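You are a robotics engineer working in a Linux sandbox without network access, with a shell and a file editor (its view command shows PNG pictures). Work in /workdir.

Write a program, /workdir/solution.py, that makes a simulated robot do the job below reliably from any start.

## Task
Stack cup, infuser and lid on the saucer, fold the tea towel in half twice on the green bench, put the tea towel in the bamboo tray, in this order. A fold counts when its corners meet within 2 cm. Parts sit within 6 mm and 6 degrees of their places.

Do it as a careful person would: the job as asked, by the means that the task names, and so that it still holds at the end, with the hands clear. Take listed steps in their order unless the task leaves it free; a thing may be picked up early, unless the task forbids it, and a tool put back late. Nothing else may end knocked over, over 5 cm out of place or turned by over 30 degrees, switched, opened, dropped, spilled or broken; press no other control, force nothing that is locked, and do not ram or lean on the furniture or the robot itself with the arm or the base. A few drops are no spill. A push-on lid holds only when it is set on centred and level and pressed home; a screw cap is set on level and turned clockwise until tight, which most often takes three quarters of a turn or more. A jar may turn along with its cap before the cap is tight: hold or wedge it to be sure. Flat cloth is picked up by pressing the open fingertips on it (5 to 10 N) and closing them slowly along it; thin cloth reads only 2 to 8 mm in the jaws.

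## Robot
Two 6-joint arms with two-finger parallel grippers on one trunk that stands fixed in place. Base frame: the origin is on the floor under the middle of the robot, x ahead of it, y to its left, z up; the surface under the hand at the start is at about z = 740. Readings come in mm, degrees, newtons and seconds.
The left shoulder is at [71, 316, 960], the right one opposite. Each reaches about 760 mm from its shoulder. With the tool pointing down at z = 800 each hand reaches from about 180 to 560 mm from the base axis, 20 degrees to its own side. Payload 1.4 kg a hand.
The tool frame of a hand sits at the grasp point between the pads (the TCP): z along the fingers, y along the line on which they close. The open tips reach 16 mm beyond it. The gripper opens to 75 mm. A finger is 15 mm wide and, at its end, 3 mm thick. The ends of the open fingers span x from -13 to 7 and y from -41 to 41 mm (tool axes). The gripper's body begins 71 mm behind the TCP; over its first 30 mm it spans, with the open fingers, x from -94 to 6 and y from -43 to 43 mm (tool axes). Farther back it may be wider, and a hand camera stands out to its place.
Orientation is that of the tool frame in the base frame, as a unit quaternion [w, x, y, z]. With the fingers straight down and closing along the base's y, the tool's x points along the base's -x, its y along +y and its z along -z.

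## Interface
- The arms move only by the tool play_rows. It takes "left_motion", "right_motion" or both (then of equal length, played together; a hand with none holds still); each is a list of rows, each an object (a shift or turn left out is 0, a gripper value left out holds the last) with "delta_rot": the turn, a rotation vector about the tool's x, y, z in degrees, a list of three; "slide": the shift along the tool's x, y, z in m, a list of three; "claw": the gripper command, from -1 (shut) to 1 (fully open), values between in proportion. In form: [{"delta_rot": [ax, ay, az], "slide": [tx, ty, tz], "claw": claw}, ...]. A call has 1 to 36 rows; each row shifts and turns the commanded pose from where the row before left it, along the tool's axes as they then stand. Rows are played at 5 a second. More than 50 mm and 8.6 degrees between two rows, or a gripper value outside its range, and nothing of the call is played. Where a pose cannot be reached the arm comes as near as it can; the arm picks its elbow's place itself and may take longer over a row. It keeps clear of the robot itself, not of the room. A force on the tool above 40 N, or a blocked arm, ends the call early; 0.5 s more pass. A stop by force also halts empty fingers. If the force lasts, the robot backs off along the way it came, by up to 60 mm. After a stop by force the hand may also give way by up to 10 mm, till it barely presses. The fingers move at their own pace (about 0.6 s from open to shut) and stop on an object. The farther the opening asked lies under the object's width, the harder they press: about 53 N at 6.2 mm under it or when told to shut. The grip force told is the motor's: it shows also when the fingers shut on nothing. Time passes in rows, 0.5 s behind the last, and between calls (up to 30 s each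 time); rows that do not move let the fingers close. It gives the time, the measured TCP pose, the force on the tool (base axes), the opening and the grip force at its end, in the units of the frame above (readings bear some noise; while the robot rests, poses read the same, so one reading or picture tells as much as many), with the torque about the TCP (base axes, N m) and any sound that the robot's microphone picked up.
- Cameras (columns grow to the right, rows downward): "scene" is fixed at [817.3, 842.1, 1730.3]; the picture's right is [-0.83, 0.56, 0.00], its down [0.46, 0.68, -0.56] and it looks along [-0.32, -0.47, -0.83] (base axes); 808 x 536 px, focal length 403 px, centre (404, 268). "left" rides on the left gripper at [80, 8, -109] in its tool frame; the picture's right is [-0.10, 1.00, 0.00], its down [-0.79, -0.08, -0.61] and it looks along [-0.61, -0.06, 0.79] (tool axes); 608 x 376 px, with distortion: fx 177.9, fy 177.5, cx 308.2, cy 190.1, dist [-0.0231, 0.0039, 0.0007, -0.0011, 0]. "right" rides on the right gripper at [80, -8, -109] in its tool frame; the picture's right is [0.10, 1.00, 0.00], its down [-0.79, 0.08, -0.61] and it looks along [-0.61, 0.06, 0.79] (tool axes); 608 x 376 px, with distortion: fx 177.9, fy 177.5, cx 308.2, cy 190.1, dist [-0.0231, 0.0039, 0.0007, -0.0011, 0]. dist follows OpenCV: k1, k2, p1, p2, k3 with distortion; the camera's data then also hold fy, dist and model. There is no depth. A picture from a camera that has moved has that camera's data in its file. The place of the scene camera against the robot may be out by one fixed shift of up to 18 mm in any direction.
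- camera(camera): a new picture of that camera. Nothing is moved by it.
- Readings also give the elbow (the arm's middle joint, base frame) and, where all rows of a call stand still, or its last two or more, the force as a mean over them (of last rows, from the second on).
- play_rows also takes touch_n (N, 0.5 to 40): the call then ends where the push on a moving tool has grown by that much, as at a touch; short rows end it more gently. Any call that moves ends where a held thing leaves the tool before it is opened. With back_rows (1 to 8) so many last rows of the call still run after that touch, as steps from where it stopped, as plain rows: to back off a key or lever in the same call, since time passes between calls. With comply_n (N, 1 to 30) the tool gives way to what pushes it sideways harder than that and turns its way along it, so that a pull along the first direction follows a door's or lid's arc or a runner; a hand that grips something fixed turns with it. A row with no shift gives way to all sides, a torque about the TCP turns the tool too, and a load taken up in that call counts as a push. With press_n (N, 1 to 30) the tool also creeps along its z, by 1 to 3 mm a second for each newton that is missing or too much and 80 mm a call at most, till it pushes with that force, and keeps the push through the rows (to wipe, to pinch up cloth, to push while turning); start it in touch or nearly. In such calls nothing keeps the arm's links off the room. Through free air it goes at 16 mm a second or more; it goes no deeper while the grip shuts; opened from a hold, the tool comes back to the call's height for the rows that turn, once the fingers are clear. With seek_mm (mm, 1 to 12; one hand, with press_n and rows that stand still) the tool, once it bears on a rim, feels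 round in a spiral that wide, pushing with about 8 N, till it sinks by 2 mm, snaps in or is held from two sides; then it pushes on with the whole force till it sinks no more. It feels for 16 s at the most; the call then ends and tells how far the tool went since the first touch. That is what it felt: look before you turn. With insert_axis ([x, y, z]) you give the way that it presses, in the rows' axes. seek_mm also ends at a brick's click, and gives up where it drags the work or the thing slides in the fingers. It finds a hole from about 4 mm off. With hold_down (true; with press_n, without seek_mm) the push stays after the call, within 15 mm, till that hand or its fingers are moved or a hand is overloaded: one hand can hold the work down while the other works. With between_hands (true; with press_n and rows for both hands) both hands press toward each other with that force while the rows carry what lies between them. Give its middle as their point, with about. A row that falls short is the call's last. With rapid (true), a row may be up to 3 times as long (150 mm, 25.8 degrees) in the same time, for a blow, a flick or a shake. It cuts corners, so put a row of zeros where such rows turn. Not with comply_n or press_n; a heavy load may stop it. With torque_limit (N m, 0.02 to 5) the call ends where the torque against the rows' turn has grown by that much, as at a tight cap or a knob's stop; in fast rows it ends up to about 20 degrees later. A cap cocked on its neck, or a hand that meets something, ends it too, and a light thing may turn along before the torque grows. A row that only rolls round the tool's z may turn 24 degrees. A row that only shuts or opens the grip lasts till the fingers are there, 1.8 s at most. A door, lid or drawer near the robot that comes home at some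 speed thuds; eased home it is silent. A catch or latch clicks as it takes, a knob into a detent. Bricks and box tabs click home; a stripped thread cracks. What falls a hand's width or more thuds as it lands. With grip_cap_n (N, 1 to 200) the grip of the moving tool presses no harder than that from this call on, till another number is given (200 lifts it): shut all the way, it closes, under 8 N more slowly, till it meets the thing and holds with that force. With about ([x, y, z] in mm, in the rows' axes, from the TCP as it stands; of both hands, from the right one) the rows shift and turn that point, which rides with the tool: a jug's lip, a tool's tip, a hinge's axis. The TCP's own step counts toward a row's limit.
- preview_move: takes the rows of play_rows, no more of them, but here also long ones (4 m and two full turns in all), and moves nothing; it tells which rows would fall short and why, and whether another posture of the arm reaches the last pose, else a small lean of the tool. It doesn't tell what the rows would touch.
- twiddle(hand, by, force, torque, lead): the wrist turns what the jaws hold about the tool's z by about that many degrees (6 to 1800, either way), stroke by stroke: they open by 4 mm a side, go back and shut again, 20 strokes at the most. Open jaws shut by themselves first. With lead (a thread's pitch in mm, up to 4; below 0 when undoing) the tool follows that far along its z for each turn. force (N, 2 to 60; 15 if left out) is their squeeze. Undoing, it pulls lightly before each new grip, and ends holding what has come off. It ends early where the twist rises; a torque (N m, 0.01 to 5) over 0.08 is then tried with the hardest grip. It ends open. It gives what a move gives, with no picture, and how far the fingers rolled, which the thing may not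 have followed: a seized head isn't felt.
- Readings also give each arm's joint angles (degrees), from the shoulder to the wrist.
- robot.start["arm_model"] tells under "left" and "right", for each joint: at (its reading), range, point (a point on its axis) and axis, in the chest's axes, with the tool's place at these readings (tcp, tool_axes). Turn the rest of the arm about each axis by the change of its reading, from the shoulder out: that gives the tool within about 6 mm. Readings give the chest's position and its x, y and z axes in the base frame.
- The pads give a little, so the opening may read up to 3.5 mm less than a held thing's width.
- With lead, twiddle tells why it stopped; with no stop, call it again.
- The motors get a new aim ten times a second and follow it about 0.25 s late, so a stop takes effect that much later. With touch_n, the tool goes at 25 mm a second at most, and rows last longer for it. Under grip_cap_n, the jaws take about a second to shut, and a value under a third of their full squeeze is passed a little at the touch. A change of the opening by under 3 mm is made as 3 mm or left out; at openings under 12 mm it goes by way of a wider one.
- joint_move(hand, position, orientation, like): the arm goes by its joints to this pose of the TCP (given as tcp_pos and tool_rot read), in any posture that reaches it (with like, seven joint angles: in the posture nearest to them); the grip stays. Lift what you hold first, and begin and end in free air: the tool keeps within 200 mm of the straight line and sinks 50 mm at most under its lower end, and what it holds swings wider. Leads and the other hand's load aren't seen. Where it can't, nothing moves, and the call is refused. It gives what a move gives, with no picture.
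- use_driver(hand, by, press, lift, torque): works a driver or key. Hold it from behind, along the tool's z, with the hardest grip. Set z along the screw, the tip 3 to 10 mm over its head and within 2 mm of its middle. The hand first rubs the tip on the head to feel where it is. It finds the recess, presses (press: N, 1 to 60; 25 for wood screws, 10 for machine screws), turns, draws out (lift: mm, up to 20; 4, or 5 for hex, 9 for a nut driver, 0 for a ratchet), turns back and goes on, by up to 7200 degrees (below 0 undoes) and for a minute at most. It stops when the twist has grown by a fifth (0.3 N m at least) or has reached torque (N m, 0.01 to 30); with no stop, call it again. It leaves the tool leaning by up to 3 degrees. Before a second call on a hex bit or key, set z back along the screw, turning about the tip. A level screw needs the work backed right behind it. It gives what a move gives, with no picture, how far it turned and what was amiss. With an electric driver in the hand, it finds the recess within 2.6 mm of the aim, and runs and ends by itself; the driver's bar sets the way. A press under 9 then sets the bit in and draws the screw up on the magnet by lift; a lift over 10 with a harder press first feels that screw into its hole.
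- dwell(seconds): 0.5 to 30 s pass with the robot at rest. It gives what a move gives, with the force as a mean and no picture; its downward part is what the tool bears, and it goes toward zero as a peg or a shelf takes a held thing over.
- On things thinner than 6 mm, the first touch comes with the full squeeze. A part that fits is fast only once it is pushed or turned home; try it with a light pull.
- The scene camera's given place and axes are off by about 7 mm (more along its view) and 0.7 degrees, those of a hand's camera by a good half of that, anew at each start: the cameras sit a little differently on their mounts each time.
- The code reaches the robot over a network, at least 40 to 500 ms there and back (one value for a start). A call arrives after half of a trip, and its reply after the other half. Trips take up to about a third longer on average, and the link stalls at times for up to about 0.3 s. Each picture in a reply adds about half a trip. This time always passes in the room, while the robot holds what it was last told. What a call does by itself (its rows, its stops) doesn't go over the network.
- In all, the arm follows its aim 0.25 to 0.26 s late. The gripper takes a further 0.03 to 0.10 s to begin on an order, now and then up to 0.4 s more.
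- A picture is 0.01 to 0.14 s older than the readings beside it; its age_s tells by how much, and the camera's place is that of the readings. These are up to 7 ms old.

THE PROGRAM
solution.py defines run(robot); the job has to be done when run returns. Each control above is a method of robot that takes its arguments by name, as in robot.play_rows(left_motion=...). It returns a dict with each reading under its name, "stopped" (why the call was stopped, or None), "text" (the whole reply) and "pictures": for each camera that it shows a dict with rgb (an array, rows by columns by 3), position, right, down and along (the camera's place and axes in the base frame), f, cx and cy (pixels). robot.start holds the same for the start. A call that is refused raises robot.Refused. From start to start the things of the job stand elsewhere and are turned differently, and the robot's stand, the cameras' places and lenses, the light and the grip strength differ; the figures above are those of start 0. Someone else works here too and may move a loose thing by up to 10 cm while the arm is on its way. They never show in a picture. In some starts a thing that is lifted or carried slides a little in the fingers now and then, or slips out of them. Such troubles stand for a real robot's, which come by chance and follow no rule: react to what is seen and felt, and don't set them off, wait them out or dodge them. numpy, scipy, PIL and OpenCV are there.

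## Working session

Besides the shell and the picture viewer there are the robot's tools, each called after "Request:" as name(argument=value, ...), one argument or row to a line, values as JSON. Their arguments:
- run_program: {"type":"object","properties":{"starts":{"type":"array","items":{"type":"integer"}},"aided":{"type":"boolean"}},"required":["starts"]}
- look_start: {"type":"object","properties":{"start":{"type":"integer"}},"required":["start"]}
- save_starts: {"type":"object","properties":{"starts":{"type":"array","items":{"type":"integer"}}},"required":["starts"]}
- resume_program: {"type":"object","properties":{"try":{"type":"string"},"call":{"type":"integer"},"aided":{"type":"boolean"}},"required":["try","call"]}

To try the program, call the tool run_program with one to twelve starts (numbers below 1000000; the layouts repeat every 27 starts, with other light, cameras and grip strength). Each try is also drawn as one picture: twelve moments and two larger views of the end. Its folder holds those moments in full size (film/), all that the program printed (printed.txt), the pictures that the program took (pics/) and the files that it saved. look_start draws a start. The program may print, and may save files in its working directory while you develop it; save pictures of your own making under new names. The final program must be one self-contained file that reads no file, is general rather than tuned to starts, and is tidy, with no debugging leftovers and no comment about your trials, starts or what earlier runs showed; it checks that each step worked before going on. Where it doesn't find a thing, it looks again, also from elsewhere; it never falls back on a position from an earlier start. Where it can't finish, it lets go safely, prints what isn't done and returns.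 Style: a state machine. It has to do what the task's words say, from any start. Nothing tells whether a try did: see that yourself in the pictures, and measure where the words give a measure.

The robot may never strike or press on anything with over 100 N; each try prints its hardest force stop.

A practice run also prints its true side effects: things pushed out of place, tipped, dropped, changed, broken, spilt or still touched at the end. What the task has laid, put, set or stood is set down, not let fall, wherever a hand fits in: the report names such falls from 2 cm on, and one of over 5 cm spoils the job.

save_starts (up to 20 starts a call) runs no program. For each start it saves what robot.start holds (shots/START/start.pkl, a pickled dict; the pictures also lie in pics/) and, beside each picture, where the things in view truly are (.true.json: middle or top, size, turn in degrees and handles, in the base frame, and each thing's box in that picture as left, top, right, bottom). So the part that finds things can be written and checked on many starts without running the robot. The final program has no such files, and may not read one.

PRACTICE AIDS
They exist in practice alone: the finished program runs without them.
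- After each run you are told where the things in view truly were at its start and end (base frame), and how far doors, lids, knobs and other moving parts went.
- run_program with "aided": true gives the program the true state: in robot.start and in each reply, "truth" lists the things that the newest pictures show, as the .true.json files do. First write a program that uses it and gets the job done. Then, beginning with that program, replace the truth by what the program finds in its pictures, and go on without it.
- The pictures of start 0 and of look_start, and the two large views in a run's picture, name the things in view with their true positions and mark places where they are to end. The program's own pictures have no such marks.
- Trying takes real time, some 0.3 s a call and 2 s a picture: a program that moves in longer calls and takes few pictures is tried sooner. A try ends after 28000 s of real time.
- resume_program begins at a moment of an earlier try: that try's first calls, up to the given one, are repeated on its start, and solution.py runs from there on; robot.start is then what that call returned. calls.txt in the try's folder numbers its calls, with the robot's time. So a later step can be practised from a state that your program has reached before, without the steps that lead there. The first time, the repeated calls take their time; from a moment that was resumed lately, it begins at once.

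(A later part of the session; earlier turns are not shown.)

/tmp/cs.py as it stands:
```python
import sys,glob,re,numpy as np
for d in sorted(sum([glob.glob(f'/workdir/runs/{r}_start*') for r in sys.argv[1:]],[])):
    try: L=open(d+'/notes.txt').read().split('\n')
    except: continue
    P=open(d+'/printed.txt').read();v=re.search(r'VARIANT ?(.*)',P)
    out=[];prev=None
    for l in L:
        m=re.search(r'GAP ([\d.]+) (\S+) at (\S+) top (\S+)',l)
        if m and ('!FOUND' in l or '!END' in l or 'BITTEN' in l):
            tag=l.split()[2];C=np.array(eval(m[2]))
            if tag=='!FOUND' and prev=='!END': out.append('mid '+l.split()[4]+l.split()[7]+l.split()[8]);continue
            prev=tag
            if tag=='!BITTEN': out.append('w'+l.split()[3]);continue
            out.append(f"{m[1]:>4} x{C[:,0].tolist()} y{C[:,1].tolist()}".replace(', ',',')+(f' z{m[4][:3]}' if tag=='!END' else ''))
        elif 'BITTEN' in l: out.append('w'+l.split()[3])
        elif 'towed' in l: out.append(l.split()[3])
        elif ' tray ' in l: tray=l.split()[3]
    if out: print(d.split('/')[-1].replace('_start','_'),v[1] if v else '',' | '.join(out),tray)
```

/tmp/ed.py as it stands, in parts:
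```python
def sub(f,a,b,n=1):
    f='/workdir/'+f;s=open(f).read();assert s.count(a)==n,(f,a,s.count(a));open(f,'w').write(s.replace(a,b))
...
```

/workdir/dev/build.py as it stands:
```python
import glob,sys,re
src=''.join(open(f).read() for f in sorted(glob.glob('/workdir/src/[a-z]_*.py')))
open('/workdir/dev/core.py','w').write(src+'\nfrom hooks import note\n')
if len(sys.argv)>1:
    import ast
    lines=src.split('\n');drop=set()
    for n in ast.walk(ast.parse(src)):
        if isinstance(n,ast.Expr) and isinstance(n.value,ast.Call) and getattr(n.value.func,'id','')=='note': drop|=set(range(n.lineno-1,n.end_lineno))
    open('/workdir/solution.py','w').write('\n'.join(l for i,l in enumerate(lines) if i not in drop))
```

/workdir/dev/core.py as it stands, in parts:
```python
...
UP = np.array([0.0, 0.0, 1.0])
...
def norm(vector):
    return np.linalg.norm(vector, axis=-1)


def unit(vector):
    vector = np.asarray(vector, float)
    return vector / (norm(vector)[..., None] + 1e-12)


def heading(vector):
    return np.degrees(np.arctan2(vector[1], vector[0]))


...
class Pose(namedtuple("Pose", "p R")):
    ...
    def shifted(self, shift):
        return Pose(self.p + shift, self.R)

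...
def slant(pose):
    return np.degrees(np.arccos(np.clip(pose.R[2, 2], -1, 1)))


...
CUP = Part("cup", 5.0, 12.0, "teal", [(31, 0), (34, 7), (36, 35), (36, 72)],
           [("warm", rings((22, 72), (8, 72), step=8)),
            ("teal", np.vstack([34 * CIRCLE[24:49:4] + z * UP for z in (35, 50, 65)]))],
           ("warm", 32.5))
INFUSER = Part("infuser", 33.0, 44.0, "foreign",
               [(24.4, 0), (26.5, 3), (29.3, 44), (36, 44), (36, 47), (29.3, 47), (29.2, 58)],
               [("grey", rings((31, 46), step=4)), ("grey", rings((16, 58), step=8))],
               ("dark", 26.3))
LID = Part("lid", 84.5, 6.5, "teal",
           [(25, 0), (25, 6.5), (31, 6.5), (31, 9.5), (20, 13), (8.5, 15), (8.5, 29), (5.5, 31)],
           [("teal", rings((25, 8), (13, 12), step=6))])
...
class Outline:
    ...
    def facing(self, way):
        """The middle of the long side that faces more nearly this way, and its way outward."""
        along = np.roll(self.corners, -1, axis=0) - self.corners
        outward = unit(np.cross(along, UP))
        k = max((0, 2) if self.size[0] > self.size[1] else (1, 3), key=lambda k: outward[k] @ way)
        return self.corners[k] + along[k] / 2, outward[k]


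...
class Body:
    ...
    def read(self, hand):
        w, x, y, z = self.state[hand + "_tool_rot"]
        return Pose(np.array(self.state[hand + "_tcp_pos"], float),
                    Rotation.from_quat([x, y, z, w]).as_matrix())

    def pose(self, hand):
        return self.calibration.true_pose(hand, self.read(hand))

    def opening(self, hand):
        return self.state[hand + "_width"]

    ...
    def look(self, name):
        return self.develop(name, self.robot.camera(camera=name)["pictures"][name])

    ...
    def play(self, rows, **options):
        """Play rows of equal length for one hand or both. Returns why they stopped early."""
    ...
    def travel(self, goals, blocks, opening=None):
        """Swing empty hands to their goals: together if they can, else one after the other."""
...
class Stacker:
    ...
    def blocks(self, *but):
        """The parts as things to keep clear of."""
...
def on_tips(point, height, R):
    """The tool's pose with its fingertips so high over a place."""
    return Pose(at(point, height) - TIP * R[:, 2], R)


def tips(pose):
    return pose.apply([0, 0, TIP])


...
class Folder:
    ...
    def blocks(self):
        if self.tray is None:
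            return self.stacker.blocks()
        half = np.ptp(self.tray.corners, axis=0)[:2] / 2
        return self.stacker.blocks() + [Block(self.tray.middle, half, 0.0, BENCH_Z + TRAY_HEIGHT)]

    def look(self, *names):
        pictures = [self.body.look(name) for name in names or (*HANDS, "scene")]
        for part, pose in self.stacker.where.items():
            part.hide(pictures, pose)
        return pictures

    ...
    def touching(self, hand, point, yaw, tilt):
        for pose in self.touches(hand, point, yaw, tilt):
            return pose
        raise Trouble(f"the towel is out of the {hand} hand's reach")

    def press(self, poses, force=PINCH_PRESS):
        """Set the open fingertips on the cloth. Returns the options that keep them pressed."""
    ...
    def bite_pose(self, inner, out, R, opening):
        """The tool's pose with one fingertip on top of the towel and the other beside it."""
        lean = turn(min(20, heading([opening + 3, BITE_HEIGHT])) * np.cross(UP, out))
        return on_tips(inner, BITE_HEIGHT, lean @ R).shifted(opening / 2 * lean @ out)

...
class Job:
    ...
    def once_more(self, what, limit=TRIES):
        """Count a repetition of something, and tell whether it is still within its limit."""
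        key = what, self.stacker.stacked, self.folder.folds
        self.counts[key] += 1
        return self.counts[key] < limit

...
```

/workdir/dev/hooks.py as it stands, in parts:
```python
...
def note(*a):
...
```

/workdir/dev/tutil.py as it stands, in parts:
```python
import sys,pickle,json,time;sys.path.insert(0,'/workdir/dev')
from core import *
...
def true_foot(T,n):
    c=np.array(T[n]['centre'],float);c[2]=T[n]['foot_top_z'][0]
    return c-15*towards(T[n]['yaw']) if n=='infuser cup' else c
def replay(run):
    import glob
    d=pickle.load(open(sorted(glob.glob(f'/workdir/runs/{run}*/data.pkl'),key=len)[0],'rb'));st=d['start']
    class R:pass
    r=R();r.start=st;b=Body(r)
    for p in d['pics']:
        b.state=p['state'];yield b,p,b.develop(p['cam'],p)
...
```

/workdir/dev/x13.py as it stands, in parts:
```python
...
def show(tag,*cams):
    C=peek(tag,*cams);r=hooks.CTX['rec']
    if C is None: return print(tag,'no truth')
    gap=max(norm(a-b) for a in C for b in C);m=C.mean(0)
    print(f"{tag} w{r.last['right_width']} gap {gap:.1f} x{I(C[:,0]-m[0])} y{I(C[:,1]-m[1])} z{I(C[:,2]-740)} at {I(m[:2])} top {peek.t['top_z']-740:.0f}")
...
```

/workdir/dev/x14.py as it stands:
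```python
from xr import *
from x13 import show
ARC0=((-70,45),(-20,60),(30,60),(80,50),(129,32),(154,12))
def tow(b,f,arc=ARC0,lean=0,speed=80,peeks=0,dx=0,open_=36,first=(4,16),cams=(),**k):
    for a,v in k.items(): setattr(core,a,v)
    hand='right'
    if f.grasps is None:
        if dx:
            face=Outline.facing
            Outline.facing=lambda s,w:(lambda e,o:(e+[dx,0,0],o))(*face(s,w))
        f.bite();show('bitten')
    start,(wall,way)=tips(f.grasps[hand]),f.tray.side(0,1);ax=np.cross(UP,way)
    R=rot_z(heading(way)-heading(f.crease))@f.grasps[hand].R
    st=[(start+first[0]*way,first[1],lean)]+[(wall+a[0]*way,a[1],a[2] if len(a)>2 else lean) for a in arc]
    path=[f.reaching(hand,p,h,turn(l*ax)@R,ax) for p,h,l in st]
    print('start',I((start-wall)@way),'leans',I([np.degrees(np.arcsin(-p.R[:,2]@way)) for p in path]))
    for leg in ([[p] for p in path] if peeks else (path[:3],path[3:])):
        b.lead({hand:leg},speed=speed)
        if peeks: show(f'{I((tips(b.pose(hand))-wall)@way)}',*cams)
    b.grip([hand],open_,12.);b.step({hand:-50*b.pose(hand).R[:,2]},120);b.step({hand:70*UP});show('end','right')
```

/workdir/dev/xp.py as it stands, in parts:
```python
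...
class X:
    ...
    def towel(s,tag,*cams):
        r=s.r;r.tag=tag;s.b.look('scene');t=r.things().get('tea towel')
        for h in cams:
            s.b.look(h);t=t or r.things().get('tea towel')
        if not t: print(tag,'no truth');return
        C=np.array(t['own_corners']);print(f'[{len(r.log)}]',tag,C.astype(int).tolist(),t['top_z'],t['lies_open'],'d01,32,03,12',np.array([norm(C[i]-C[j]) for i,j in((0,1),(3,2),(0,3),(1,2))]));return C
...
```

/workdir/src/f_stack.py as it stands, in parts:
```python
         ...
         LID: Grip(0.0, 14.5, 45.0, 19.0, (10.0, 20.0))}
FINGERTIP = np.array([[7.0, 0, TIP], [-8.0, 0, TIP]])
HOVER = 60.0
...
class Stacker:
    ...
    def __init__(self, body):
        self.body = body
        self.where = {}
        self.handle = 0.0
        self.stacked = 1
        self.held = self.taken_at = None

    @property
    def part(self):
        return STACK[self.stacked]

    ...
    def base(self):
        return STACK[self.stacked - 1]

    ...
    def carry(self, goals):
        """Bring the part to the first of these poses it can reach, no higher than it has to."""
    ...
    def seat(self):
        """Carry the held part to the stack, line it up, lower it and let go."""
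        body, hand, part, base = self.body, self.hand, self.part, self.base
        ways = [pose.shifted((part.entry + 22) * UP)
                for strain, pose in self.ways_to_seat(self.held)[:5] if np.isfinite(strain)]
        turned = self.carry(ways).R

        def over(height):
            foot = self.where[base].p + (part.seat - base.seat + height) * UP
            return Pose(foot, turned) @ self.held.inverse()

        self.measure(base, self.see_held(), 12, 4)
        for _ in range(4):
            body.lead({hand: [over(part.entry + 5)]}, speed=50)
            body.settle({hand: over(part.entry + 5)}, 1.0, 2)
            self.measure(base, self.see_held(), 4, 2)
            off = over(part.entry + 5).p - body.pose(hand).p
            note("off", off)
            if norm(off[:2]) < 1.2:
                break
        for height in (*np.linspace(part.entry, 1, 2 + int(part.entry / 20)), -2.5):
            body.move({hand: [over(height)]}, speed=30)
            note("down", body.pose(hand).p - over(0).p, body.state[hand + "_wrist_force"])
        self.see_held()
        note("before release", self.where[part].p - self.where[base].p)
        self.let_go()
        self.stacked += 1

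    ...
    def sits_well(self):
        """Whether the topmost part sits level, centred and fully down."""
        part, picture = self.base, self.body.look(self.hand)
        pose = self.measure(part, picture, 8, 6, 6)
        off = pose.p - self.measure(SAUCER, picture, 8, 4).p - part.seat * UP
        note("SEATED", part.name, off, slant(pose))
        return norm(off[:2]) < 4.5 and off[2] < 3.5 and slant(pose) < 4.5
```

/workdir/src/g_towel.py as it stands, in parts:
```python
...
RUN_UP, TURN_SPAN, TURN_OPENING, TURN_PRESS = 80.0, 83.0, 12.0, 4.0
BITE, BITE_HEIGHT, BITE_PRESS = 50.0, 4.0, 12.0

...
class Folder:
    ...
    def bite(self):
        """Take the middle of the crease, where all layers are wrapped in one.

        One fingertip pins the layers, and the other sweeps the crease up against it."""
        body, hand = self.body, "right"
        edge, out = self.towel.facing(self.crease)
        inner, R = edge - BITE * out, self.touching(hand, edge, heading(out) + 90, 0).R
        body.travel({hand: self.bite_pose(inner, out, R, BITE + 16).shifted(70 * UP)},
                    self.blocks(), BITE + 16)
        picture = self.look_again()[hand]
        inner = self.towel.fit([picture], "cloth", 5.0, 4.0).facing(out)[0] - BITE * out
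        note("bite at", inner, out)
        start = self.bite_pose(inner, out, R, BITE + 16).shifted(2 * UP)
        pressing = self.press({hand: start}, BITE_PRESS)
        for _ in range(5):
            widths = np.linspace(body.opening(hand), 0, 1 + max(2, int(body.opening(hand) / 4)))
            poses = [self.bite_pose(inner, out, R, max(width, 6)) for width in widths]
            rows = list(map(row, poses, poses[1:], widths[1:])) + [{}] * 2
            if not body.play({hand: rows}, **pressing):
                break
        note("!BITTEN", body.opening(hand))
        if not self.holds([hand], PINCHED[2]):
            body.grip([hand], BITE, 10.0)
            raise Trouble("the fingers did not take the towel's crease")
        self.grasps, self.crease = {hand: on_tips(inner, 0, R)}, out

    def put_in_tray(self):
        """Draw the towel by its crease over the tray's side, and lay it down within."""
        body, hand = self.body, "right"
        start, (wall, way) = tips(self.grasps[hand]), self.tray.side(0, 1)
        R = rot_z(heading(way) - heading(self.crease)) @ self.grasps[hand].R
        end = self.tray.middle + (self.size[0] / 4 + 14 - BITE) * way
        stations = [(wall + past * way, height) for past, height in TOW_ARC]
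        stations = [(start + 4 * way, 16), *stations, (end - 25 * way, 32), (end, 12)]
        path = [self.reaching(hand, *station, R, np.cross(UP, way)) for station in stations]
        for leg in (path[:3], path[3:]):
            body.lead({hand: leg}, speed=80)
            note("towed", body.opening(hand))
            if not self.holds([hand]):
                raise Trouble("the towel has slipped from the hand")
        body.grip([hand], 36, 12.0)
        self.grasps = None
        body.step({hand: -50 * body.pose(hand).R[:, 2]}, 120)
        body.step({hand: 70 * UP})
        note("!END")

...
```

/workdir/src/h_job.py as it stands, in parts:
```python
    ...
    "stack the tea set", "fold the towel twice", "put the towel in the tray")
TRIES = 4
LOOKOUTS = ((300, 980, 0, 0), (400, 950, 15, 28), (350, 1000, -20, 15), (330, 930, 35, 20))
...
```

```bash
cd /workdir
cat >> dev/x14.py <<'E'
def staged(b,f,stops=(50,38,26,14,0),gain=1.,rest=0,dx=0,hi=None,**k):
    for a in list(k):
        if a.isupper(): setattr(core,a,k.pop(a))
    hand='right';B=core.BITE
    edge,out=f.towel.facing(f.crease)
    inner,R=edge-B*out,f.touching(hand,edge,heading(out)+90,0).R
    b.travel({hand:f.bite_pose(inner,out,R,B+16).shifted(70*UP)},f.blocks(),B+16)
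    inner=f.towel.fit([b.look(hand)],'cloth',5.,4.).facing(out)[0]-B*out+[dx,0,0]
    pressing=f.press({hand:f.bite_pose(inner,out,R,B+16).shifted(2*UP)},core.BITE_PRESS)
    def lag():
        o=tips(f.bite_pose(inner,out,R,max(b.opening(hand),6)))-tips(b.pose(hand));s=b.state
        print(f"w{s['right_width']} lag {-o@out:.1f} x {o[0]:.1f} z {-o[2]:.1f} F{s['right_wrist_force']} M{s['right_moment'][0]} t{s['t']}");return o*[1,1,0]
    o=lag();w=b.opening(hand)
    for stop in stops:
        widths=np.linspace(w,stop,1+max(2,int((w-stop)/4)));w=stop
        poses=[f.bite_pose(inner,out,R,max(x,6)) for x in widths];poses[0]=poses[0].shifted(-gain*(o@out)*out)
        b.play({hand:list(map(row,poses,poses[1:],widths[1:]))+[{}]*(2 if stop==0 else rest)},**pressing);o=lag()
    f.grasps,f.crease={hand:on_tips(inner,0,R)},out;show('bitten')
    tow(b,f,**k)
E
cat > dev/queue.txt <<'E'
dict(run='150_start219',do='staged',gain=0,peeks=1)
dict(run='150_start219',do='staged',gain=1,peeks=1)
E
```

```text
(no output)
```

Request:
resume_program(
  try="150_start219",
  call=218,
  aided=true,
)

```text
start 219: the program ran to its end; ended at 303 s after 33 calls; force stops 0; side effects: none; picture: runs/153_start219/film.png
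truly, at the start (base frame, mm): saucer middle [475.0, 334.0, 748.0], turned -93.0 degrees; infuser cup middle [268.0, 405.0, 776.0], turned 66.0 degrees; steel infuser middle [715.0, 350.0, 769.0], turned -149.0 degrees; cup lid middle [452.0, 471.0, 755.0], turned 133.0 degrees; tea towel middle [471.0, 16.0, 741.0], its own corners [[325.0, -216.0, 741.0], [636.0, -207.0, 741.0], [619.0, 250.0, 741.0], [305.0, 238.0, 743.0]], 99% lying open; green bench top [545.0, 0.0, 740.0], turned -90.0 degrees; linen tray top [395.0, -370.0, 745.0], turned -90.0 degrees
truly, at the end (base frame, mm): saucer middle [475.0, 334.0, 748.0], turned -93.0 degrees; infuser cup middle [483.0, 346.0, 781.0], turned 58.0 degrees; steel infuser middle [475.0, 335.0, 802.0], turned -164.0 degrees; cup lid middle [476.0, 335.0, 840.0], turned 143.0 degrees; tea towel middle [391.0, -346.0, 749.0], its own corners [[486.0, -265.0, 756.0], [495.0, -274.0, 758.0], [494.0, -265.0, 771.0], [491.0, -265.0, 768.0]], 26% lying open; green bench top [545.0, 0.0, 740.0], turned -90.0 degrees; linen tray top [395.0, -370.0, 745.0], turned -90.0 degrees; bamboo tray middle [395.0, -370.0, 755.0], turned -90.0 degrees
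VARIANT dict(run='150_start219',do='staged',gain=0,peeks=1)
w65.7 lag 0.7 x 0.5 z -2.3 F[0.7, 0.8, 15.0] M-0.42 t275.1
w50.3 lag 8.0 x 1.9 z -2.6 F[3.2, -3.5, 13.3] M0.12 t276.6
w37.6 lag 9.1 x 2.4 z -2.7 F[1.4, -4.4, 14.7] M0.14 t277.9
w26.2 lag 8.5 x 2.6 z -2.6 F[2.0, -3.3, 15.3] M-0.13 t279.4
w14.3 lag 10.6 x 3.9 z -2.5 F[0.5, -4.4, 13.2] M-0.15 t280.8
w10.0 lag 12.4 x 4.0 z -2.0 F[2.1, -7.2, 14.7] M-0.17 t282.6
bitten w10.0 gap 15.2 x[-6,-1,5,1] y[-5,-5,5,4] z[1,6,4,2] at [511,-43] top 20
start -116 leans [0,0,0,0,0,0,0]
-122 w9.2 gap 14.5 x[-5,0,4,1] y[-5,-4,6,4] z[1,6,4,2] at [506,-11] top 34
-72 w9.1 gap 15.4 x[-5,1,4,1] y[-4,-8,7,5] z[1,6,4,3] at [501,-50] top 63
-20 w9.1 gap 17.2 x[-5,2,4,0] y[-4,-9,8,5] z[1,6,4,3] at [500,-110] top 79
31 w9.2 gap 19.2 x[-5,2,3,0] y[-3,-11,8,6] z[1,6,4,3] at [500,-159] top 82
80 w9.2 gap 19.0 x[-5,2,3,0] y[-4,-10,8,6] z[1,8,2,1] at [497,-200] top 71
129 w9.1 gap 15.8 x[-5,3,2,0] y[1,-4,1,2] z[35,34,49,46] at [499,-262] top 53
153 w9.2 gap 17.0 x[-6,4,2,-1] y[2,-7,2,2] z[16,18,31,28] at [499,-265] top 32
end w36.2 gap 17.0 x[-6,4,2,-1] y[2,-7,2,2] z[16,18,31,28] at [499,-265] top 31
```

```bash
cd /workdir; cat > /tmp/se.py <<'E'
import sys,glob,pickle,re;sys.path.insert(0,'/workdir/dev')
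from core import *
from tutil import true_foot
N={'cup':'infuser cup','infuser':'steel infuser','lid':'cup lid'}
for d in sorted(sum([glob.glob(f'/workdir/runs/{r}_start*') for r in sys.argv[1:]],[])):
    D=pickle.load(open(d+'/data.pkl','rb'));o=[]
    for l in open(d+'/notes.txt'):
        m=re.match(r'\[(\d+) \d+\] SEATED (\w+) (\S+)',l)
        if not m: continue
        T=[p for p in D['pics'] if p['call']<=int(m[1])][-1]['truth'];T={a['name']:a for a in (T['things'] if isinstance(T,dict) else T)}
        try: t=(true_foot(T,N[m[2]])-true_foot(T,'saucer'))[:2]
        except KeyError: t=[np.nan]*2
        o.append(f"{m[2][:3]} {np.array(eval(m[3]))[:2].tolist()} true {np.round(t,1).tolist()}".replace(', ',','))
    print(d[-3:],' | '.join(o))
E
python3 /tmp/se.py 146
```

```text
t54 cup [-0.8,-0.4] true [-0.9,-1.7] | inf [-0.6,-0.8] true [-2.0,-1.0] | lid [1.7,0.5] true [1.0,0.0]
t55 cup [-0.4,2.8] true [-1.5,3.0] | inf [-1.4,4.5] true [-3.0,4.0] | inf [0.8,4.1] true [-2.0,4.0] | lid [-4.3,2.1] true [-5.0,2.0] | lid [-2.6,2.2] true [-3.0,2.0]
t57 cup [0.1,0.0] true [0.3,0.1] | inf [1.6,-1.1] true [1.0,-1.0] | lid [0.4,-0.5] true [0.0,-1.0]
t58 cup [-0.8,0.7] true [-1.0,0.0] | inf [2.3,-1.7] true [1.0,-1.0] | lid [0.7,-1.6] true [0.0,-1.0]
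t60 cup [-1.1,-0.2] true [-2.0,0.2] | inf [1.5,1.5] true [0.0,1.0] | lid [1.7,0.1] true [1.0,0.0]
t64 cup [-0.3,-0.4] true [0.4,0.6] | inf [1.3,0.1] true [1.0,0.0] | lid [1.6,1.2] true [1.0,1.0]
t67 cup [0.2,-1.0] true [-1.0,-0.5] | inf [4.6,0.6] true [3.0,0.0] | inf [1.9,0.2] true [1.0,0.0] | lid [1.5,1.0] true [1.0,1.0]
t69 cup [-0.2,-0.4] true [-0.4,0.4] | inf [1.5,0.5] true [0.0,1.0] | lid [1.1,0.4] true [0.0,1.0]
t72 cup [1.3,-1.2] true [1.0,-1.5] | inf [3.4,-3.0] true [3.0,-3.0] | lid [2.9,-1.9] true [4.0,-2.0]
t76 cup [-0.0,1.0] true [-1.2,1.3] | inf [-0.6,0.9] true [-2.0,1.0] | lid [-0.5,1.0] true [-1.0,2.0]
t77 cup [1.0,0.9] true [0.2,1.1] | inf [2.4,-1.2] true [2.0,-1.0] | lid [1.1,-0.6] true [0.0,0.0]
t78 cup [0.6,-0.1] true [1.2,-0.0] | inf [1.1,-1.7] true [-1.0,-1.0] | lid [0.6,-1.3] true [0.0,-1.0]
```

```bash
cd /workdir; cat /tmp/ed.py; python3 - <<'E'
exec(open('/tmp/ed.py').read())
f='/workdir/src/f_stack.py'
sub(f,'''FINGERTIP = np''','''# How far a part can be set off the middle of the one under it, and may sit off the saucer's.
PLAY = {CUP: 2.0, INFUSER: 1.8, LID: 0.8}
ALLOWED = {CUP: 3.5, INFUSER: 4.0, LID: 5.2}
FINGERTIP = np''')
sub(f,'''        self.stacked = 1
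''','''        self.stacked = 1
        self.off_centre = np.zeros(3)
''')
sub(f,'''        turned = self.carry(ways).R

        def over(height):
            foot = self.where[base].p + (part.seat - base.seat + height) * UP
''','''        turned = self.carry(ways).R
        aim = -unit(self.off_centre) * min(norm(self.off_centre), PLAY[part])

        def over(height):
            foot = self.where[base].p + aim + (part.seat - base.seat + height) * UP
''')
sub(f,'''        return norm(off[:2]) < 4.5 and off[2] < 3.5 and slant(pose) < 4.5''','''        self.off_centre = off * [1, 1, 0]
        return norm(off[:2]) < ALLOWED[part] and off[2] < 3.5 and slant(pose) < 4.5''')
sub(h,'TRIES = 4','TRIES = 6')
sub(g,'BITE, BITE_HEIGHT, BITE_PRESS = 50.0, 4.0, 12.0','BITE, BITE_OPENING, BITE_HEIGHT, BITE_PRESS = 58.0, 73.0, 4.0, 12.0')
sub(g,'BITE + 16','BITE_OPENING',3)
sub(g,'''        note("!BITTEN", body.opening(hand))''','''        note("!BITTEN", body.opening(hand), (tips(body.pose(hand)) - inner) @ out - 3)''')
sub(g,'note("towed"','note("!towed"')
sub(g,'self.size[0] / 4 + 14 - BITE','self.size[0] / 4 + 24 - BITE')
E
grep -n "BITE" src/g_towel.py; grep -n "once_more" src/h_job.py; python3 dev/build.py
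cat > solution.py <<'E'
import sys;sys.path.insert(0,'/workdir/dev')
from full import run
E
python3 - <<'E'
V={'all':{}}
for i,s in enumerate(range(300,312)):
    B=(55,59,64)[i%3];V[s]={'name':f'b{B}','BITE':float(B),'BITE_OPENING':min(B+15.,74.)}
open('/workdir/dev/variants.txt','w').write(repr(V))
E
```

```text
def sub(f,a,b,n=1):
    f='/workdir/'+f;s=open(f).read();assert s.count(a)==n,(f,a,s.count(a));open(f,'w').write(s.replace(a,b))
g='src/g_towel.py';h='src/h_job.py'
16:BITE, BITE_HEIGHT, BITE_PRESS = 50.0, 4.0, 12.0
427:        lean = turn(min(20, heading([opening + 3, BITE_HEIGHT])) * np.cross(UP, out))
428:        return on_tips(inner, BITE_HEIGHT, lean @ R).shifted(opening / 2 * lean @ out)
443:                pose = self.reaching(hand, point, BITE_HEIGHT, R, axis)
490:        inner, R = edge - BITE * out, self.touching(hand, edge, heading(out) + 90, 0).R
491:        body.travel({hand: self.bite_pose(inner, out, R, BITE + 16).shifted(70 * UP)},
492:                    self.blocks(), BITE + 16)
494:        inner = self.towel.fit([picture], "cloth", 5.0, 4.0).facing(out)[0] - BITE * out
496:        start = self.bite_pose(inner, out, R, BITE + 16).shifted(2 * UP)
497:        pressing = self.press({hand: start}, BITE_PRESS)
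506:            body.grip([hand], BITE, 10.0)
515:        end = self.tray.middle + (self.size[0] / 4 + 14 - BITE) * way
21:    def once_more(self, what, limit=TRIES):
50:        if not self.once_more("trouble"):
78:            if not self.once_more("seat", 2):
98:            misplaced = folder.shift_needed().any() and self.once_more("slide")
103:        askew = not folder.lined_up() and self.once_more("turn", 3)
Traceback (most recent call last):
  File "<stdin>", line 3, in <module>
  File "<string>", line 2, in sub
FileNotFoundError: [Errno 2] No such file or directory: '/workdir//workdir/src/f_stack.py'
```

Request:
run_program(
  starts=[300,301,302,303,304,305,306,307,308,309,310,311],
  aided=true,
)

```text
start 300: the program ran to its end; ended at 0 s after 0 calls; force stops 0; side effects: none; picture: runs/154_start300/film.png
truly, at the start (base frame, mm): saucer middle [475.0, 334.0, 748.0], turned -93.0 degrees; infuser cup middle [268.0, 405.0, 776.0], turned 66.0 degrees; steel infuser middle [715.0, 350.0, 769.0], turned -149.0 degrees; cup lid middle [452.0, 471.0, 755.0], turned 133.0 degrees; tea towel middle [471.0, 16.0, 741.0], its own corners [[325.0, -216.0, 741.0], [636.0, -207.0, 741.0], [619.0, 250.0, 741.0], [305.0, 238.0, 743.0]], 99% lying open; green bench top [545.0, 0.0, 740.0], turned -90.0 degrees; linen tray top [395.0, -370.0, 745.0], turned -90.0 degrees
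truly, at the end (base frame, mm): saucer middle [475.0, 334.0, 748.0], turned -93.0 degrees; infuser cup middle [268.0, 405.0, 776.0], turned 66.0 degrees; steel infuser middle [715.0, 350.0, 769.0], turned -149.0 degrees; cup lid middle [452.0, 471.0, 755.0], turned 133.0 degrees; tea towel middle [471.0, 16.0, 741.0], its own corners [[325.0, -216.0, 741.0], [636.0, -207.0, 741.0], [619.0, 250.0, 741.0], [305.0, 238.0, 743.0]], 99% lying open; green bench top [545.0, 0.0, 740.0], turned -90.0 degrees; linen tray top [395.0, -370.0, 745.0], turned -90.0 degrees
VARIANT b55
Traceback (most recent call last):
  File "/workdir/dev/full.py", line 11, in run
    for k,v in V.items(): assert hasattr(core,k),k;setattr(core,k,v)
                                 ~~~~~~~^^^^^^^^
AssertionError: BITE_OPENING

start 301: the program ran to its end; ended at 0 s after 0 calls; force stops 0; side effects: none; picture: runs/154_start301/film.png
truly, at the start (base frame, mm): saucer middle [438.0, 134.0, 748.0], turned 90.0 degrees; infuser cup middle [281.0, 247.0, 776.0], turned 86.0 degrees; steel infuser middle [660.0, 63.0, 769.0], turned 37.0 degrees; cup lid middle [560.0, 215.0, 755.0], turned -119.0 degrees; tea towel middle [385.0, -203.0, 741.0], its own corners [[236.0, -434.0, 741.0], [547.0, -428.0, 741.0], [536.0, 30.0, 741.0], [222.0, 21.0, 743.0]], 98% lying open; green bench top [545.0, -200.0, 740.0], turned -90.0 degrees; linen tray top [395.0, -570.0, 745.0], turned -90.0 degrees
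truly, at the end (base frame, mm): saucer middle [438.0, 134.0, 748.0], turned 90.0 degrees; infuser cup middle [281.0, 247.0, 776.0], turned 86.0 degrees; steel infuser middle [660.0, 63.0, 769.0], turned 37.0 degrees; cup lid middle [560.0, 215.0, 755.0], turned -119.0 degrees; tea towel middle [385.0, -203.0, 741.0], its own corners [[236.0, -434.0, 741.0], [547.0, -428.0, 741.0], [536.0, 30.0, 741.0], [222.0, 21.0, 743.0]], 98% lying open; green bench top [545.0, -200.0, 740.0], turned -90.0 degrees; linen tray top [395.0, -570.0, 745.0], turned -90.0 degrees
VARIANT b59
Traceback (most recent call last):
  File "/workdir/dev/full.py", line 11, in run
    for k,v in V.items(): assert hasattr(core,k),k;setattr(core,k,v)
                                 ~~~~~~~^^^^^^^^
AssertionError: BITE_OPENING

start 302: the program ran to its end; ended at 0 s after 0 calls; force stops 0; side effects: none; picture: runs/154_start302/film.png
truly, at the start (base frame, mm): saucer middle [473.0, 415.0, 748.0], turned -103.0 degrees; infuser cup middle [319.0, 376.0, 776.0], turned 65.0 degrees; steel infuser middle [652.0, 495.0, 769.0], turned -136.0 degrees; cup lid middle [688.0, 261.0, 755.0], turned -98.0 degrees; tea towel middle [427.0, 63.0, 741.0], its own corners [[295.0, -177.0, 741.0], [604.0, -150.0, 741.0], [561.0, 306.0, 741.0], [249.0, 275.0, 743.0]], 99% lying open; green bench top [595.0, 50.0, 740.0], turned -90.0 degrees; linen tray top [445.0, -320.0, 745.0], turned -90.0 degrees; bamboo tray middle [445.0, -320.0, 755.0], turned -90.0 degrees
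truly, at the end (base frame, mm): saucer middle [473.0, 415.0, 748.0], turned -103.0 degrees; infuser cup middle [319.0, 376.0, 776.0], turned 65.0 degrees; steel infuser middle [652.0, 495.0, 769.0], turned -136.0 degrees; cup lid middle [688.0, 261.0, 755.0], turned -98.0 degrees; tea towel middle [427.0, 63.0, 741.0], its own corners [[295.0, -177.0, 741.0], [604.0, -150.0, 741.0], [561.0, 306.0, 741.0], [249.0, 275.0, 743.0]], 99% lying open; green bench top [595.0, 50.0, 740.0], turned -90.0 degrees; linen tray top [445.0, -320.0, 745.0], turned -90.0 degrees; bamboo tray middle [445.0, -320.0, 755.0], turned -90.0 degrees
VARIANT b64
Traceback (most recent call last):
  File "/workdir/dev/full.py", line 11, in run
    for k,v in V.items(): assert hasattr(core,k),k;setattr(core,k,v)
                                 ~~~~~~~^^^^^^^^
AssertionError: BITE_OPENING

start 303: the program ran to its end; ended at 0 s after 0 calls; force stops 0; side effects: none; picture: runs/154_start303/film.png
truly, at the start (base frame, mm): saucer middle [333.0, 410.0, 748.0], turned 154.0 degrees; infuser cup middle [327.0, 246.0, 776.0], turned -26.0 degrees; steel infuser middle [656.0, 260.0, 769.0], turned 69.0 degrees; cup lid middle [629.0, 418.0, 755.0], turned 18.0 degrees; tea towel middle [429.0, -55.0, 741.0], its own corners [[280.0, -285.0, 741.0], [591.0, -280.0, 741.0], [580.0, 177.0, 741.0], [267.0, 169.0, 743.0]], 98% lying open; green bench top [545.0, -50.0, 740.0], turned -90.0 degrees; linen tray top [395.0, -420.0, 745.0], turned -90.0 degrees
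truly, at the end (base frame, mm): saucer middle [333.0, 410.0, 748.0], turned 154.0 degrees; infuser cup middle [327.0, 246.0, 776.0], turned -26.0 degrees; steel infuser middle [656.0, 260.0, 769.0], turned 69.0 degrees; cup lid middle [629.0, 418.0, 755.0], turned 18.0 degrees; tea towel middle [429.0, -55.0, 741.0], its own corners [[280.0, -285.0, 741.0], [591.0, -280.0, 741.0], [580.0, 177.0, 741.0], [267.0, 169.0, 743.0]], 98% lying open; green bench top [545.0, -50.0, 740.0], turned -90.0 degrees; linen tray top [395.0, -420.0, 745.0], turned -90.0 degrees
VARIANT b55
Traceback (most recent call last):
  File "/workdir/dev/full.py", line 11, in run
    for k,v in V.items(): assert hasattr(core,k),k;setattr(core,k,v)
                                 ~~~~~~~^^^^^^^^
AssertionError: BITE_OPENING

start 304: the program ran to its end; ended at 0 s after 0 calls; force stops 0; side effects: none; picture: runs/154_start304/film.png
truly, at the start (base frame, mm): saucer middle [441.0, 368.0, 748.0], turned -89.0 degrees; infuser cup middle [276.0, 360.0, 776.0], turned -112.0 degrees; steel infuser middle [682.0, 299.0, 769.0], turned -16.0 degrees; cup lid middle [537.0, 513.0, 755.0], turned 176.0 degrees; tea towel middle [452.0, 55.0, 741.0], its own corners [[325.0, -188.0, 741.0], [633.0, -154.0, 741.0], [582.0, 300.0, 741.0], [270.0, 263.0, 743.0]], 99% lying open; green bench top [545.0, 50.0, 740.0], turned -90.0 degrees; linen tray top [395.0, -320.0, 745.0], turned -90.0 degrees; bamboo tray middle [395.0, -320.0, 755.0], turned -90.0 degrees
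truly, at the end (base frame, mm): saucer middle [441.0, 368.0, 748.0], turned -89.0 degrees; infuser cup middle [276.0, 360.0, 776.0], turned -112.0 degrees; steel infuser middle [682.0, 299.0, 769.0], turned -16.0 degrees; cup lid middle [537.0, 513.0, 755.0], turned 176.0 degrees; tea towel middle [452.0, 55.0, 741.0], its own corners [[325.0, -188.0, 741.0], [633.0, -154.0, 741.0], [582.0, 300.0, 741.0], [270.0, 263.0, 743.0]], 99% lying open; green bench top [545.0, 50.0, 740.0], turned -90.0 degrees; linen tray top [395.0, -320.0, 745.0], turned -90.0 degrees; bamboo tray middle [395.0, -320.0, 755.0], turned -90.0 degrees
VARIANT b59
Traceback (most recent call last):
  File "/workdir/dev/full.py", line 11, in run
    for k,v in V.items(): assert hasattr(core,k),k;setattr(core,k,v)
                                 ~~~~~~~^^^^^^^^
AssertionError: BITE_OPENING

start 305: the program ran to its end; ended at 0 s after 0 calls; force stops 0; side effects: none; picture: runs/154_start305/film.png
truly, at the start (base frame, mm): saucer middle [486.0, 256.0, 748.0], turned -90.0 degrees; infuser cup middle [264.0, 371.0, 776.0], turned -104.0 degrees; steel infuser middle [743.0, 234.0, 769.0], turned 163.0 degrees; cup lid middle [476.0, 386.0, 755.0], turned -95.0 degrees; tea towel middle [397.0, -30.0, 741.0], its own corners [[229.0, -247.0, 741.0], [539.0, -268.0, 741.0], [567.0, 189.0, 741.0], [254.0, 207.0, 743.0]], 99% lying open; green bench top [545.0, -50.0, 740.0], turned -90.0 degrees; linen tray top [395.0, -420.0, 745.0], turned -90.0 degrees
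truly, at the end (base frame, mm): saucer middle [486.0, 256.0, 748.0], turned -90.0 degrees; infuser cup middle [264.0, 371.0, 776.0], turned -104.0 degrees; steel infuser middle [743.0, 234.0, 769.0], turned 163.0 degrees; cup lid middle [476.0, 386.0, 755.0], turned -95.0 degrees; tea towel middle [397.0, -30.0, 741.0], its own corners [[229.0, -247.0, 741.0], [539.0, -268.0, 741.0], [567.0, 189.0, 741.0], [254.0, 207.0, 743.0]], 99% lying open; green bench top [545.0, -50.0, 740.0], turned -90.0 degrees; linen tray top [395.0, -420.0, 745.0], turned -90.0 degrees
VARIANT b64
Traceback (most recent call last):
  File "/workdir/dev/full.py", line 11, in run
    for k,v in V.items(): assert hasattr(core,k),k;setattr(core,k,v)
                                 ~~~~~~~^^^^^^^^
AssertionError: BITE_OPENING

start 306: the program ran to its end; ended at 0 s after 0 calls; force stops 0; side effects: none; picture: runs/154_start306/film.png
truly, at the start (base frame, mm): saucer middle [403.0, 325.0, 748.0], turned -98.0 degrees; infuser cup middle [216.0, 439.0, 776.0], turned 62.0 degrees; steel infuser middle [615.0, 293.0, 769.0], turned -113.0 degrees; cup lid middle [432.0, 503.0, 755.0], turned -6.0 degrees; tea towel middle [351.0, 26.0, 741.0], its own corners [[189.0, -196.0, 741.0], [500.0, -207.0, 741.0], [515.0, 250.0, 741.0], [201.0, 259.0, 743.0]], 99% lying open; green bench top [495.0, 0.0, 740.0], turned -90.0 degrees; linen tray top [345.0, -370.0, 745.0], turned -90.0 degrees; bamboo tray middle [345.0, -370.0, 755.0], turned -90.0 degrees
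truly, at the end (base frame, mm): saucer middle [403.0, 325.0, 748.0], turned -98.0 degrees; infuser cup middle [216.0, 439.0, 776.0], turned 62.0 degrees; steel infuser middle [615.0, 293.0, 769.0], turned -113.0 degrees; cup lid middle [432.0, 503.0, 755.0], turned -6.0 degrees; tea towel middle [351.0, 26.0, 741.0], its own corners [[189.0, -196.0, 741.0], [500.0, -207.0, 741.0], [515.0, 250.0, 741.0], [201.0, 259.0, 743.0]], 99% lying open; green bench top [495.0, 0.0, 740.0], turned -90.0 degrees; linen tray top [345.0, -370.0, 745.0], turned -90.0 degrees; bamboo tray middle [345.0, -370.0, 755.0], turned -90.0 degrees
VARIANT b55
Traceback (most recent call last):
  File "/workdir/dev/full.py", line 11, in run
    for k,v in V.items(): assert hasattr(core,k),k;setattr(core,k,v)
                                 ~~~~~~~^^^^^^^^
AssertionError: BITE_OPENING

start 307: the program ran to its end; ended at 0 s after 0 calls; force stops 0; side effects: none; picture: runs/154_start307/film.png
truly, at the start (base frame, mm): saucer middle [479.0, 338.0, 748.0], turned -84.0 degrees; infuser cup middle [338.0, 399.0, 776.0], turned -90.0 degrees; steel infuser middle [713.0, 211.0, 769.0], turned -85.0 degrees; cup lid middle [514.0, 471.0, 755.0], turned -59.0 degrees; tea towel middle [443.0, 15.0, 741.0], its own corners [[304.0, -222.0, 741.0], [614.0, -203.0, 741.0], [584.0, 254.0, 741.0], [271.0, 232.0, 743.0]], 99% lying open; green bench top [595.0, 0.0, 740.0], turned -90.0 degrees; linen tray top [445.0, -370.0, 745.0], turned -90.0 degrees; bamboo tray middle [445.0, -370.0, 755.0], turned -90.0 degrees
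truly, at the end (base frame, mm): saucer middle [479.0, 338.0, 748.0], turned -84.0 degrees; infuser cup middle [338.0, 399.0, 776.0], turned -90.0 degrees; steel infuser middle [713.0, 211.0, 769.0], turned -85.0 degrees; cup lid middle [514.0, 471.0, 755.0], turned -59.0 degrees; tea towel middle [443.0, 15.0, 741.0], its own corners [[304.0, -222.0, 741.0], [614.0, -203.0, 741.0], [584.0, 254.0, 741.0], [271.0, 232.0, 743.0]], 99% lying open; green bench top [595.0, 0.0, 740.0], turned -90.0 degrees; linen tray top [445.0, -370.0, 745.0], turned -90.0 degrees; bamboo tray middle [445.0, -370.0, 755.0], turned -90.0 degrees
VARIANT b59
Traceback (most recent call last):
  File "/workdir/dev/full.py", line 11, in run
    for k,v in V.items(): assert hasattr(core,k),k;setattr(core,k,v)
                                 ~~~~~~~^^^^^^^^
AssertionError: BITE_OPENING

start 308: the program ran to its end; ended at 0 s after 0 calls; force stops 0; side effects: none; picture: runs/154_start308/film.png
truly, at the start (base frame, mm): saucer middle [363.0, 295.0, 748.0], turned -97.0 degrees; infuser cup middle [215.0, 260.0, 776.0], turned 90.0 degrees; steel infuser middle [627.0, 168.0, 769.0], turned -136.0 degrees; cup lid middle [457.0, 450.0, 755.0], turned -42.0 degrees; tea towel middle [336.0, -20.0, 741.0], its own corners [[184.0, -249.0, 741.0], [495.0, -247.0, 741.0], [490.0, 211.0, 741.0], [176.0, 206.0, 743.0]], 99% lying open; green bench top [495.0, -50.0, 740.0], turned -90.0 degrees; linen tray top [345.0, -420.0, 745.0], turned -90.0 degrees
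truly, at the end (base frame, mm): saucer middle [363.0, 295.0, 748.0], turned -97.0 degrees; infuser cup middle [215.0, 260.0, 776.0], turned 90.0 degrees; steel infuser middle [627.0, 168.0, 769.0], turned -136.0 degrees; cup lid middle [457.0, 450.0, 755.0], turned -42.0 degrees; tea towel middle [336.0, -20.0, 741.0], its own corners [[184.0, -249.0, 741.0], [495.0, -247.0, 741.0], [490.0, 211.0, 741.0], [176.0, 206.0, 743.0]], 99% lying open; green bench top [495.0, -50.0, 740.0], turned -90.0 degrees; linen tray top [345.0, -420.0, 745.0], turned -90.0 degrees
VARIANT b64
Traceback (most recent call last):
  File "/workdir/dev/full.py", line 11, in run
    for k,v in V.items(): assert hasattr(core,k),k;setattr(core,k,v)
                                 ~~~~~~~^^^^^^^^
AssertionError: BITE_OPENING

start 309: the program ran to its end; ended at 0 s after 0 calls; force stops 0; side effects: none; picture: runs/154_start309/film.png
truly, at the start (base frame, mm): saucer middle [291.0, 284.0, 748.0], turned -21.0 degrees; infuser cup middle [503.0, 393.0, 776.0], turned -175.0 degrees; steel infuser middle [667.0, 73.0, 769.0], turned 131.0 degrees; cup lid middle [657.0, 306.0, 755.0], turned 75.0 degrees; tea towel middle [390.0, -107.0, 741.0], its own corners [[239.0, -336.0, 741.0], [549.0, -333.0, 741.0], [543.0, 124.0, 741.0], [229.0, 118.0, 743.0]], 99% lying open; green bench top [545.0, -100.0, 740.0], turned -90.0 degrees; linen tray top [395.0, -470.0, 745.0], turned -90.0 degrees
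truly, at the end (base frame, mm): saucer middle [291.0, 284.0, 748.0], turned -21.0 degrees; infuser cup middle [503.0, 393.0, 776.0], turned -175.0 degrees; steel infuser middle [667.0, 73.0, 769.0], turned 131.0 degrees; cup lid middle [657.0, 306.0, 755.0], turned 75.0 degrees; tea towel middle [390.0, -107.0, 741.0], its own corners [[239.0, -336.0, 741.0], [549.0, -333.0, 741.0], [543.0, 124.0, 741.0], [229.0, 118.0, 743.0]], 99% lying open; green bench top [545.0, -100.0, 740.0], turned -90.0 degrees; linen tray top [395.0, -470.0, 745.0], turned -90.0 degrees
VARIANT b55
Traceback (most recent call last):
  File "/workdir/dev/full.py", line 11, in run
    for k,v in V.items(): assert hasattr(core,k),k;setattr(core,k,v)
                                 ~~~~~~~^^^^^^^^
AssertionError: BITE_OPENING

start 310: the program ran to its end; ended at 0 s after 0 calls; force stops 0; side effects: none; picture: runs/154_start310/film.png
truly, at the start (base frame, mm): saucer middle [356.0, 435.0, 748.0], turned 92.0 degrees; infuser cup middle [320.0, 268.0, 776.0], turned -38.0 degrees; steel infuser middle [668.0, 305.0, 769.0], turned 46.0 degrees; cup lid middle [548.0, 328.0, 755.0], turned 97.0 degrees; tea towel middle [490.0, -48.0, 741.0], its own corners [[363.0, -291.0, 741.0], [672.0, -257.0, 741.0], [619.0, 198.0, 741.0], [307.0, 160.0, 743.0]], 99% lying open; green bench top [595.0, -50.0, 740.0], turned -90.0 degrees; linen tray top [445.0, -420.0, 745.0], turned -90.0 degrees
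truly, at the end (base frame, mm): saucer middle [356.0, 435.0, 748.0], turned 92.0 degrees; infuser cup middle [320.0, 268.0, 776.0], turned -38.0 degrees; steel infuser middle [668.0, 305.0, 769.0], turned 46.0 degrees; cup lid middle [548.0, 328.0, 755.0], turned 97.0 degrees; tea towel middle [490.0, -48.0, 741.0], its own corners [[363.0, -291.0, 741.0], [672.0, -257.0, 741.0], [619.0, 198.0, 741.0], [307.0, 160.0, 743.0]], 99% lying open; green bench top [595.0, -50.0, 740.0], turned -90.0 degrees; linen tray top [445.0, -420.0, 745.0], turned -90.0 degrees
VARIANT b59
Traceback (most recent call last):
  File "/workdir/dev/full.py", line 11, in run
    for k,v in V.items(): assert hasattr(core,k),k;setattr(core,k,v)
                                 ~~~~~~~^^^^^^^^
AssertionError: BITE_OPENING

start 311: the program ran to its end; ended at 0 s after 0 calls; force stops 0; side effects: none; picture: runs/154_start311/film.png
truly, at the start (base frame, mm): saucer middle [454.0, 385.0, 748.0], turned -179.0 degrees; infuser cup middle [322.0, 310.0, 776.0], turned -67.0 degrees; steel infuser middle [652.0, 352.0, 769.0], turned -8.0 degrees; cup lid middle [570.0, 512.0, 755.0], turned -163.0 degrees; tea towel middle [417.0, 13.0, 741.0], its own corners [[253.0, -207.0, 741.0], [564.0, -222.0, 741.0], [583.0, 235.0, 741.0], [269.0, 247.0, 743.0]], 99% lying open; green bench top [595.0, 0.0, 740.0], turned -90.0 degrees; linen tray top [445.0, -370.0, 745.0], turned -90.0 degrees; bamboo tray middle [445.0, -370.0, 755.0], turned -90.0 degrees
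truly, at the end (base frame, mm): saucer middle [454.0, 385.0, 748.0], turned -179.0 degrees; infuser cup middle [322.0, 310.0, 776.0], turned -67.0 degrees; steel infuser middle [652.0, 352.0, 769.0], turned -8.0 degrees; cup lid middle [570.0, 512.0, 755.0], turned -163.0 degrees; tea towel middle [417.0, 13.0, 741.0], its own corners [[253.0, -207.0, 741.0], [564.0, -222.0, 741.0], [583.0, 235.0, 741.0], [269.0, 247.0, 743.0]], 99% lying open; green bench top [595.0, 0.0, 740.0], turned -90.0 degrees; linen tray top [445.0, -370.0, 745.0], turned -90.0 degrees; bamboo tray middle [445.0, -370.0, 755.0], turned -90.0 degrees
VARIANT b64
Traceback (most recent call last):
  File "/workdir/dev/full.py", line 11, in run
    for k,v in V.items(): assert hasattr(core,k),k;setattr(core,k,v)
                                 ~~~~~~~^^^^^^^^
AssertionError: BITE_OPENING
```

```bash
cd /workdir; python3 /tmp/bl.py 154; python3 /tmp/se.py 154; python3 /tmp/cs.py 154
```

```text
Traceback (most recent call last):
  File "/tmp/bl.py", line 8, in <module>
    G=[(l.split()[2],np.array(eval(re.search(r'GAP \S+ (\S+)',l)[1]))) for l in open(d+'/notes.txt') if 'GAP' in l and ('!FOUND' in l or '!END' in l)]
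                                                                                ~~~~^^^^^^^^^^^^^^^^
FileNotFoundError: [Errno 2] No such file or directory: '/workdir/runs/154_start300/notes.txt'
Traceback (most recent call last):
  File "/tmp/se.py", line 7, in <module>
    for l in open(d+'/notes.txt'):
             ~~~~^^^^^^^^^^^^^^^^
FileNotFoundError: [Errno 2] No such file or directory: '/workdir/runs/154_start300/notes.txt'
```

```bash
cd /workdir; python3 - <<'E'
exec(open('/tmp/ed.py').read())
f='src/f_stack.py'
sub(f,'''FINGERTIP = np''','''# How far a part can be set off the middle of the one under it, and may sit off the saucer's.
PLAY = {CUP: 2.0, INFUSER: 1.8, LID: 0.8}
ALLOWED = {CUP: 3.5, INFUSER: 4.0, LID: 5.2}
FINGERTIP = np''')
sub(f,'''        self.stacked = 1
''','''        self.stacked = 1
        self.off_centre = np.zeros(3)
''')
sub(f,'''        turned = self.carry(ways).R

        def over(height):
            foot = self.where[base].p + (part.seat - base.seat + height) * UP
''','''        turned = self.carry(ways).R
        aim = -unit(self.off_centre) * min(norm(self.off_centre), PLAY[part])

        def over(height):
            foot = self.where[base].p + aim + (part.seat - base.seat + height) * UP
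''')
sub(f,'''        return norm(off[:2]) < 4.5 and off[2] < 3.5 and slant(pose) < 4.5''','''        self.off_centre = off * [1, 1, 0]
        return norm(off[:2]) < ALLOWED[part] and off[2] < 3.5 and slant(pose) < 4.5''')
sub(h,'TRIES = 4','TRIES = 6')
sub(h,'self.once_more("slide")','self.once_more("slide", 4)')
sub(g,'BITE, BITE_HEIGHT, BITE_PRESS = 50.0, 4.0, 12.0','BITE, BITE_OPENING, BITE_HEIGHT, BITE_PRESS = 58.0, 73.0, 4.0, 12.0')
sub(g,'BITE + 16','BITE_OPENING',3)
sub(g,'''        note("!BITTEN", body.opening(hand))''','''        note("!BITTEN", body.opening(hand), (tips(body.pose(hand)) - inner) @ out - 3)''')
sub(g,'note("towed"','note("!towed"')
sub(g,'self.size[0] / 4 + 14 - BITE','self.size[0] / 4 + 24 - BITE')
E
python3 dev/build.py; grep -n "BITE_OPENING\|off_centre\|TRIES" dev/core.py; python3 -c "
import sys;sys.path.insert(0,'dev');import core;print(core.BITE_OPENING)"; cat solution.py; cat dev/variants.txt | cut -c1-200
```

```text
1166:        self.off_centre = np.zeros(3)
1356:        aim = -unit(self.off_centre) * min(norm(self.off_centre), PLAY[part])
1407:        self.off_centre = off * [1, 1, 0]
1424:BITE, BITE_OPENING, BITE_HEIGHT, BITE_PRESS = 58.0, 73.0, 4.0, 12.0
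1899:        body.travel({hand: self.bite_pose(inner, out, R, BITE_OPENING).shifted(70 * UP)},
1900:                    self.blocks(), BITE_OPENING)
1904:        start = self.bite_pose(inner, out, R, BITE_OPENING).shifted(2 * UP)
1948:TRIES = 6
1962:    def once_more(self, what, limit=TRIES):
73.0
import sys;sys.path.insert(0,'/workdir/dev')
from full import run
{'all': {}, 300: {'name': 'b55', 'BITE': 55.0, 'BITE_OPENING': 70.0}, 301: {'name': 'b59', 'BITE': 59.0, 'BITE_OPENING': 74.0}, 302: {'name': 'b64', 'BITE': 64.0, 'BITE_OPENING': 74.0}, 303: {'name': 
```

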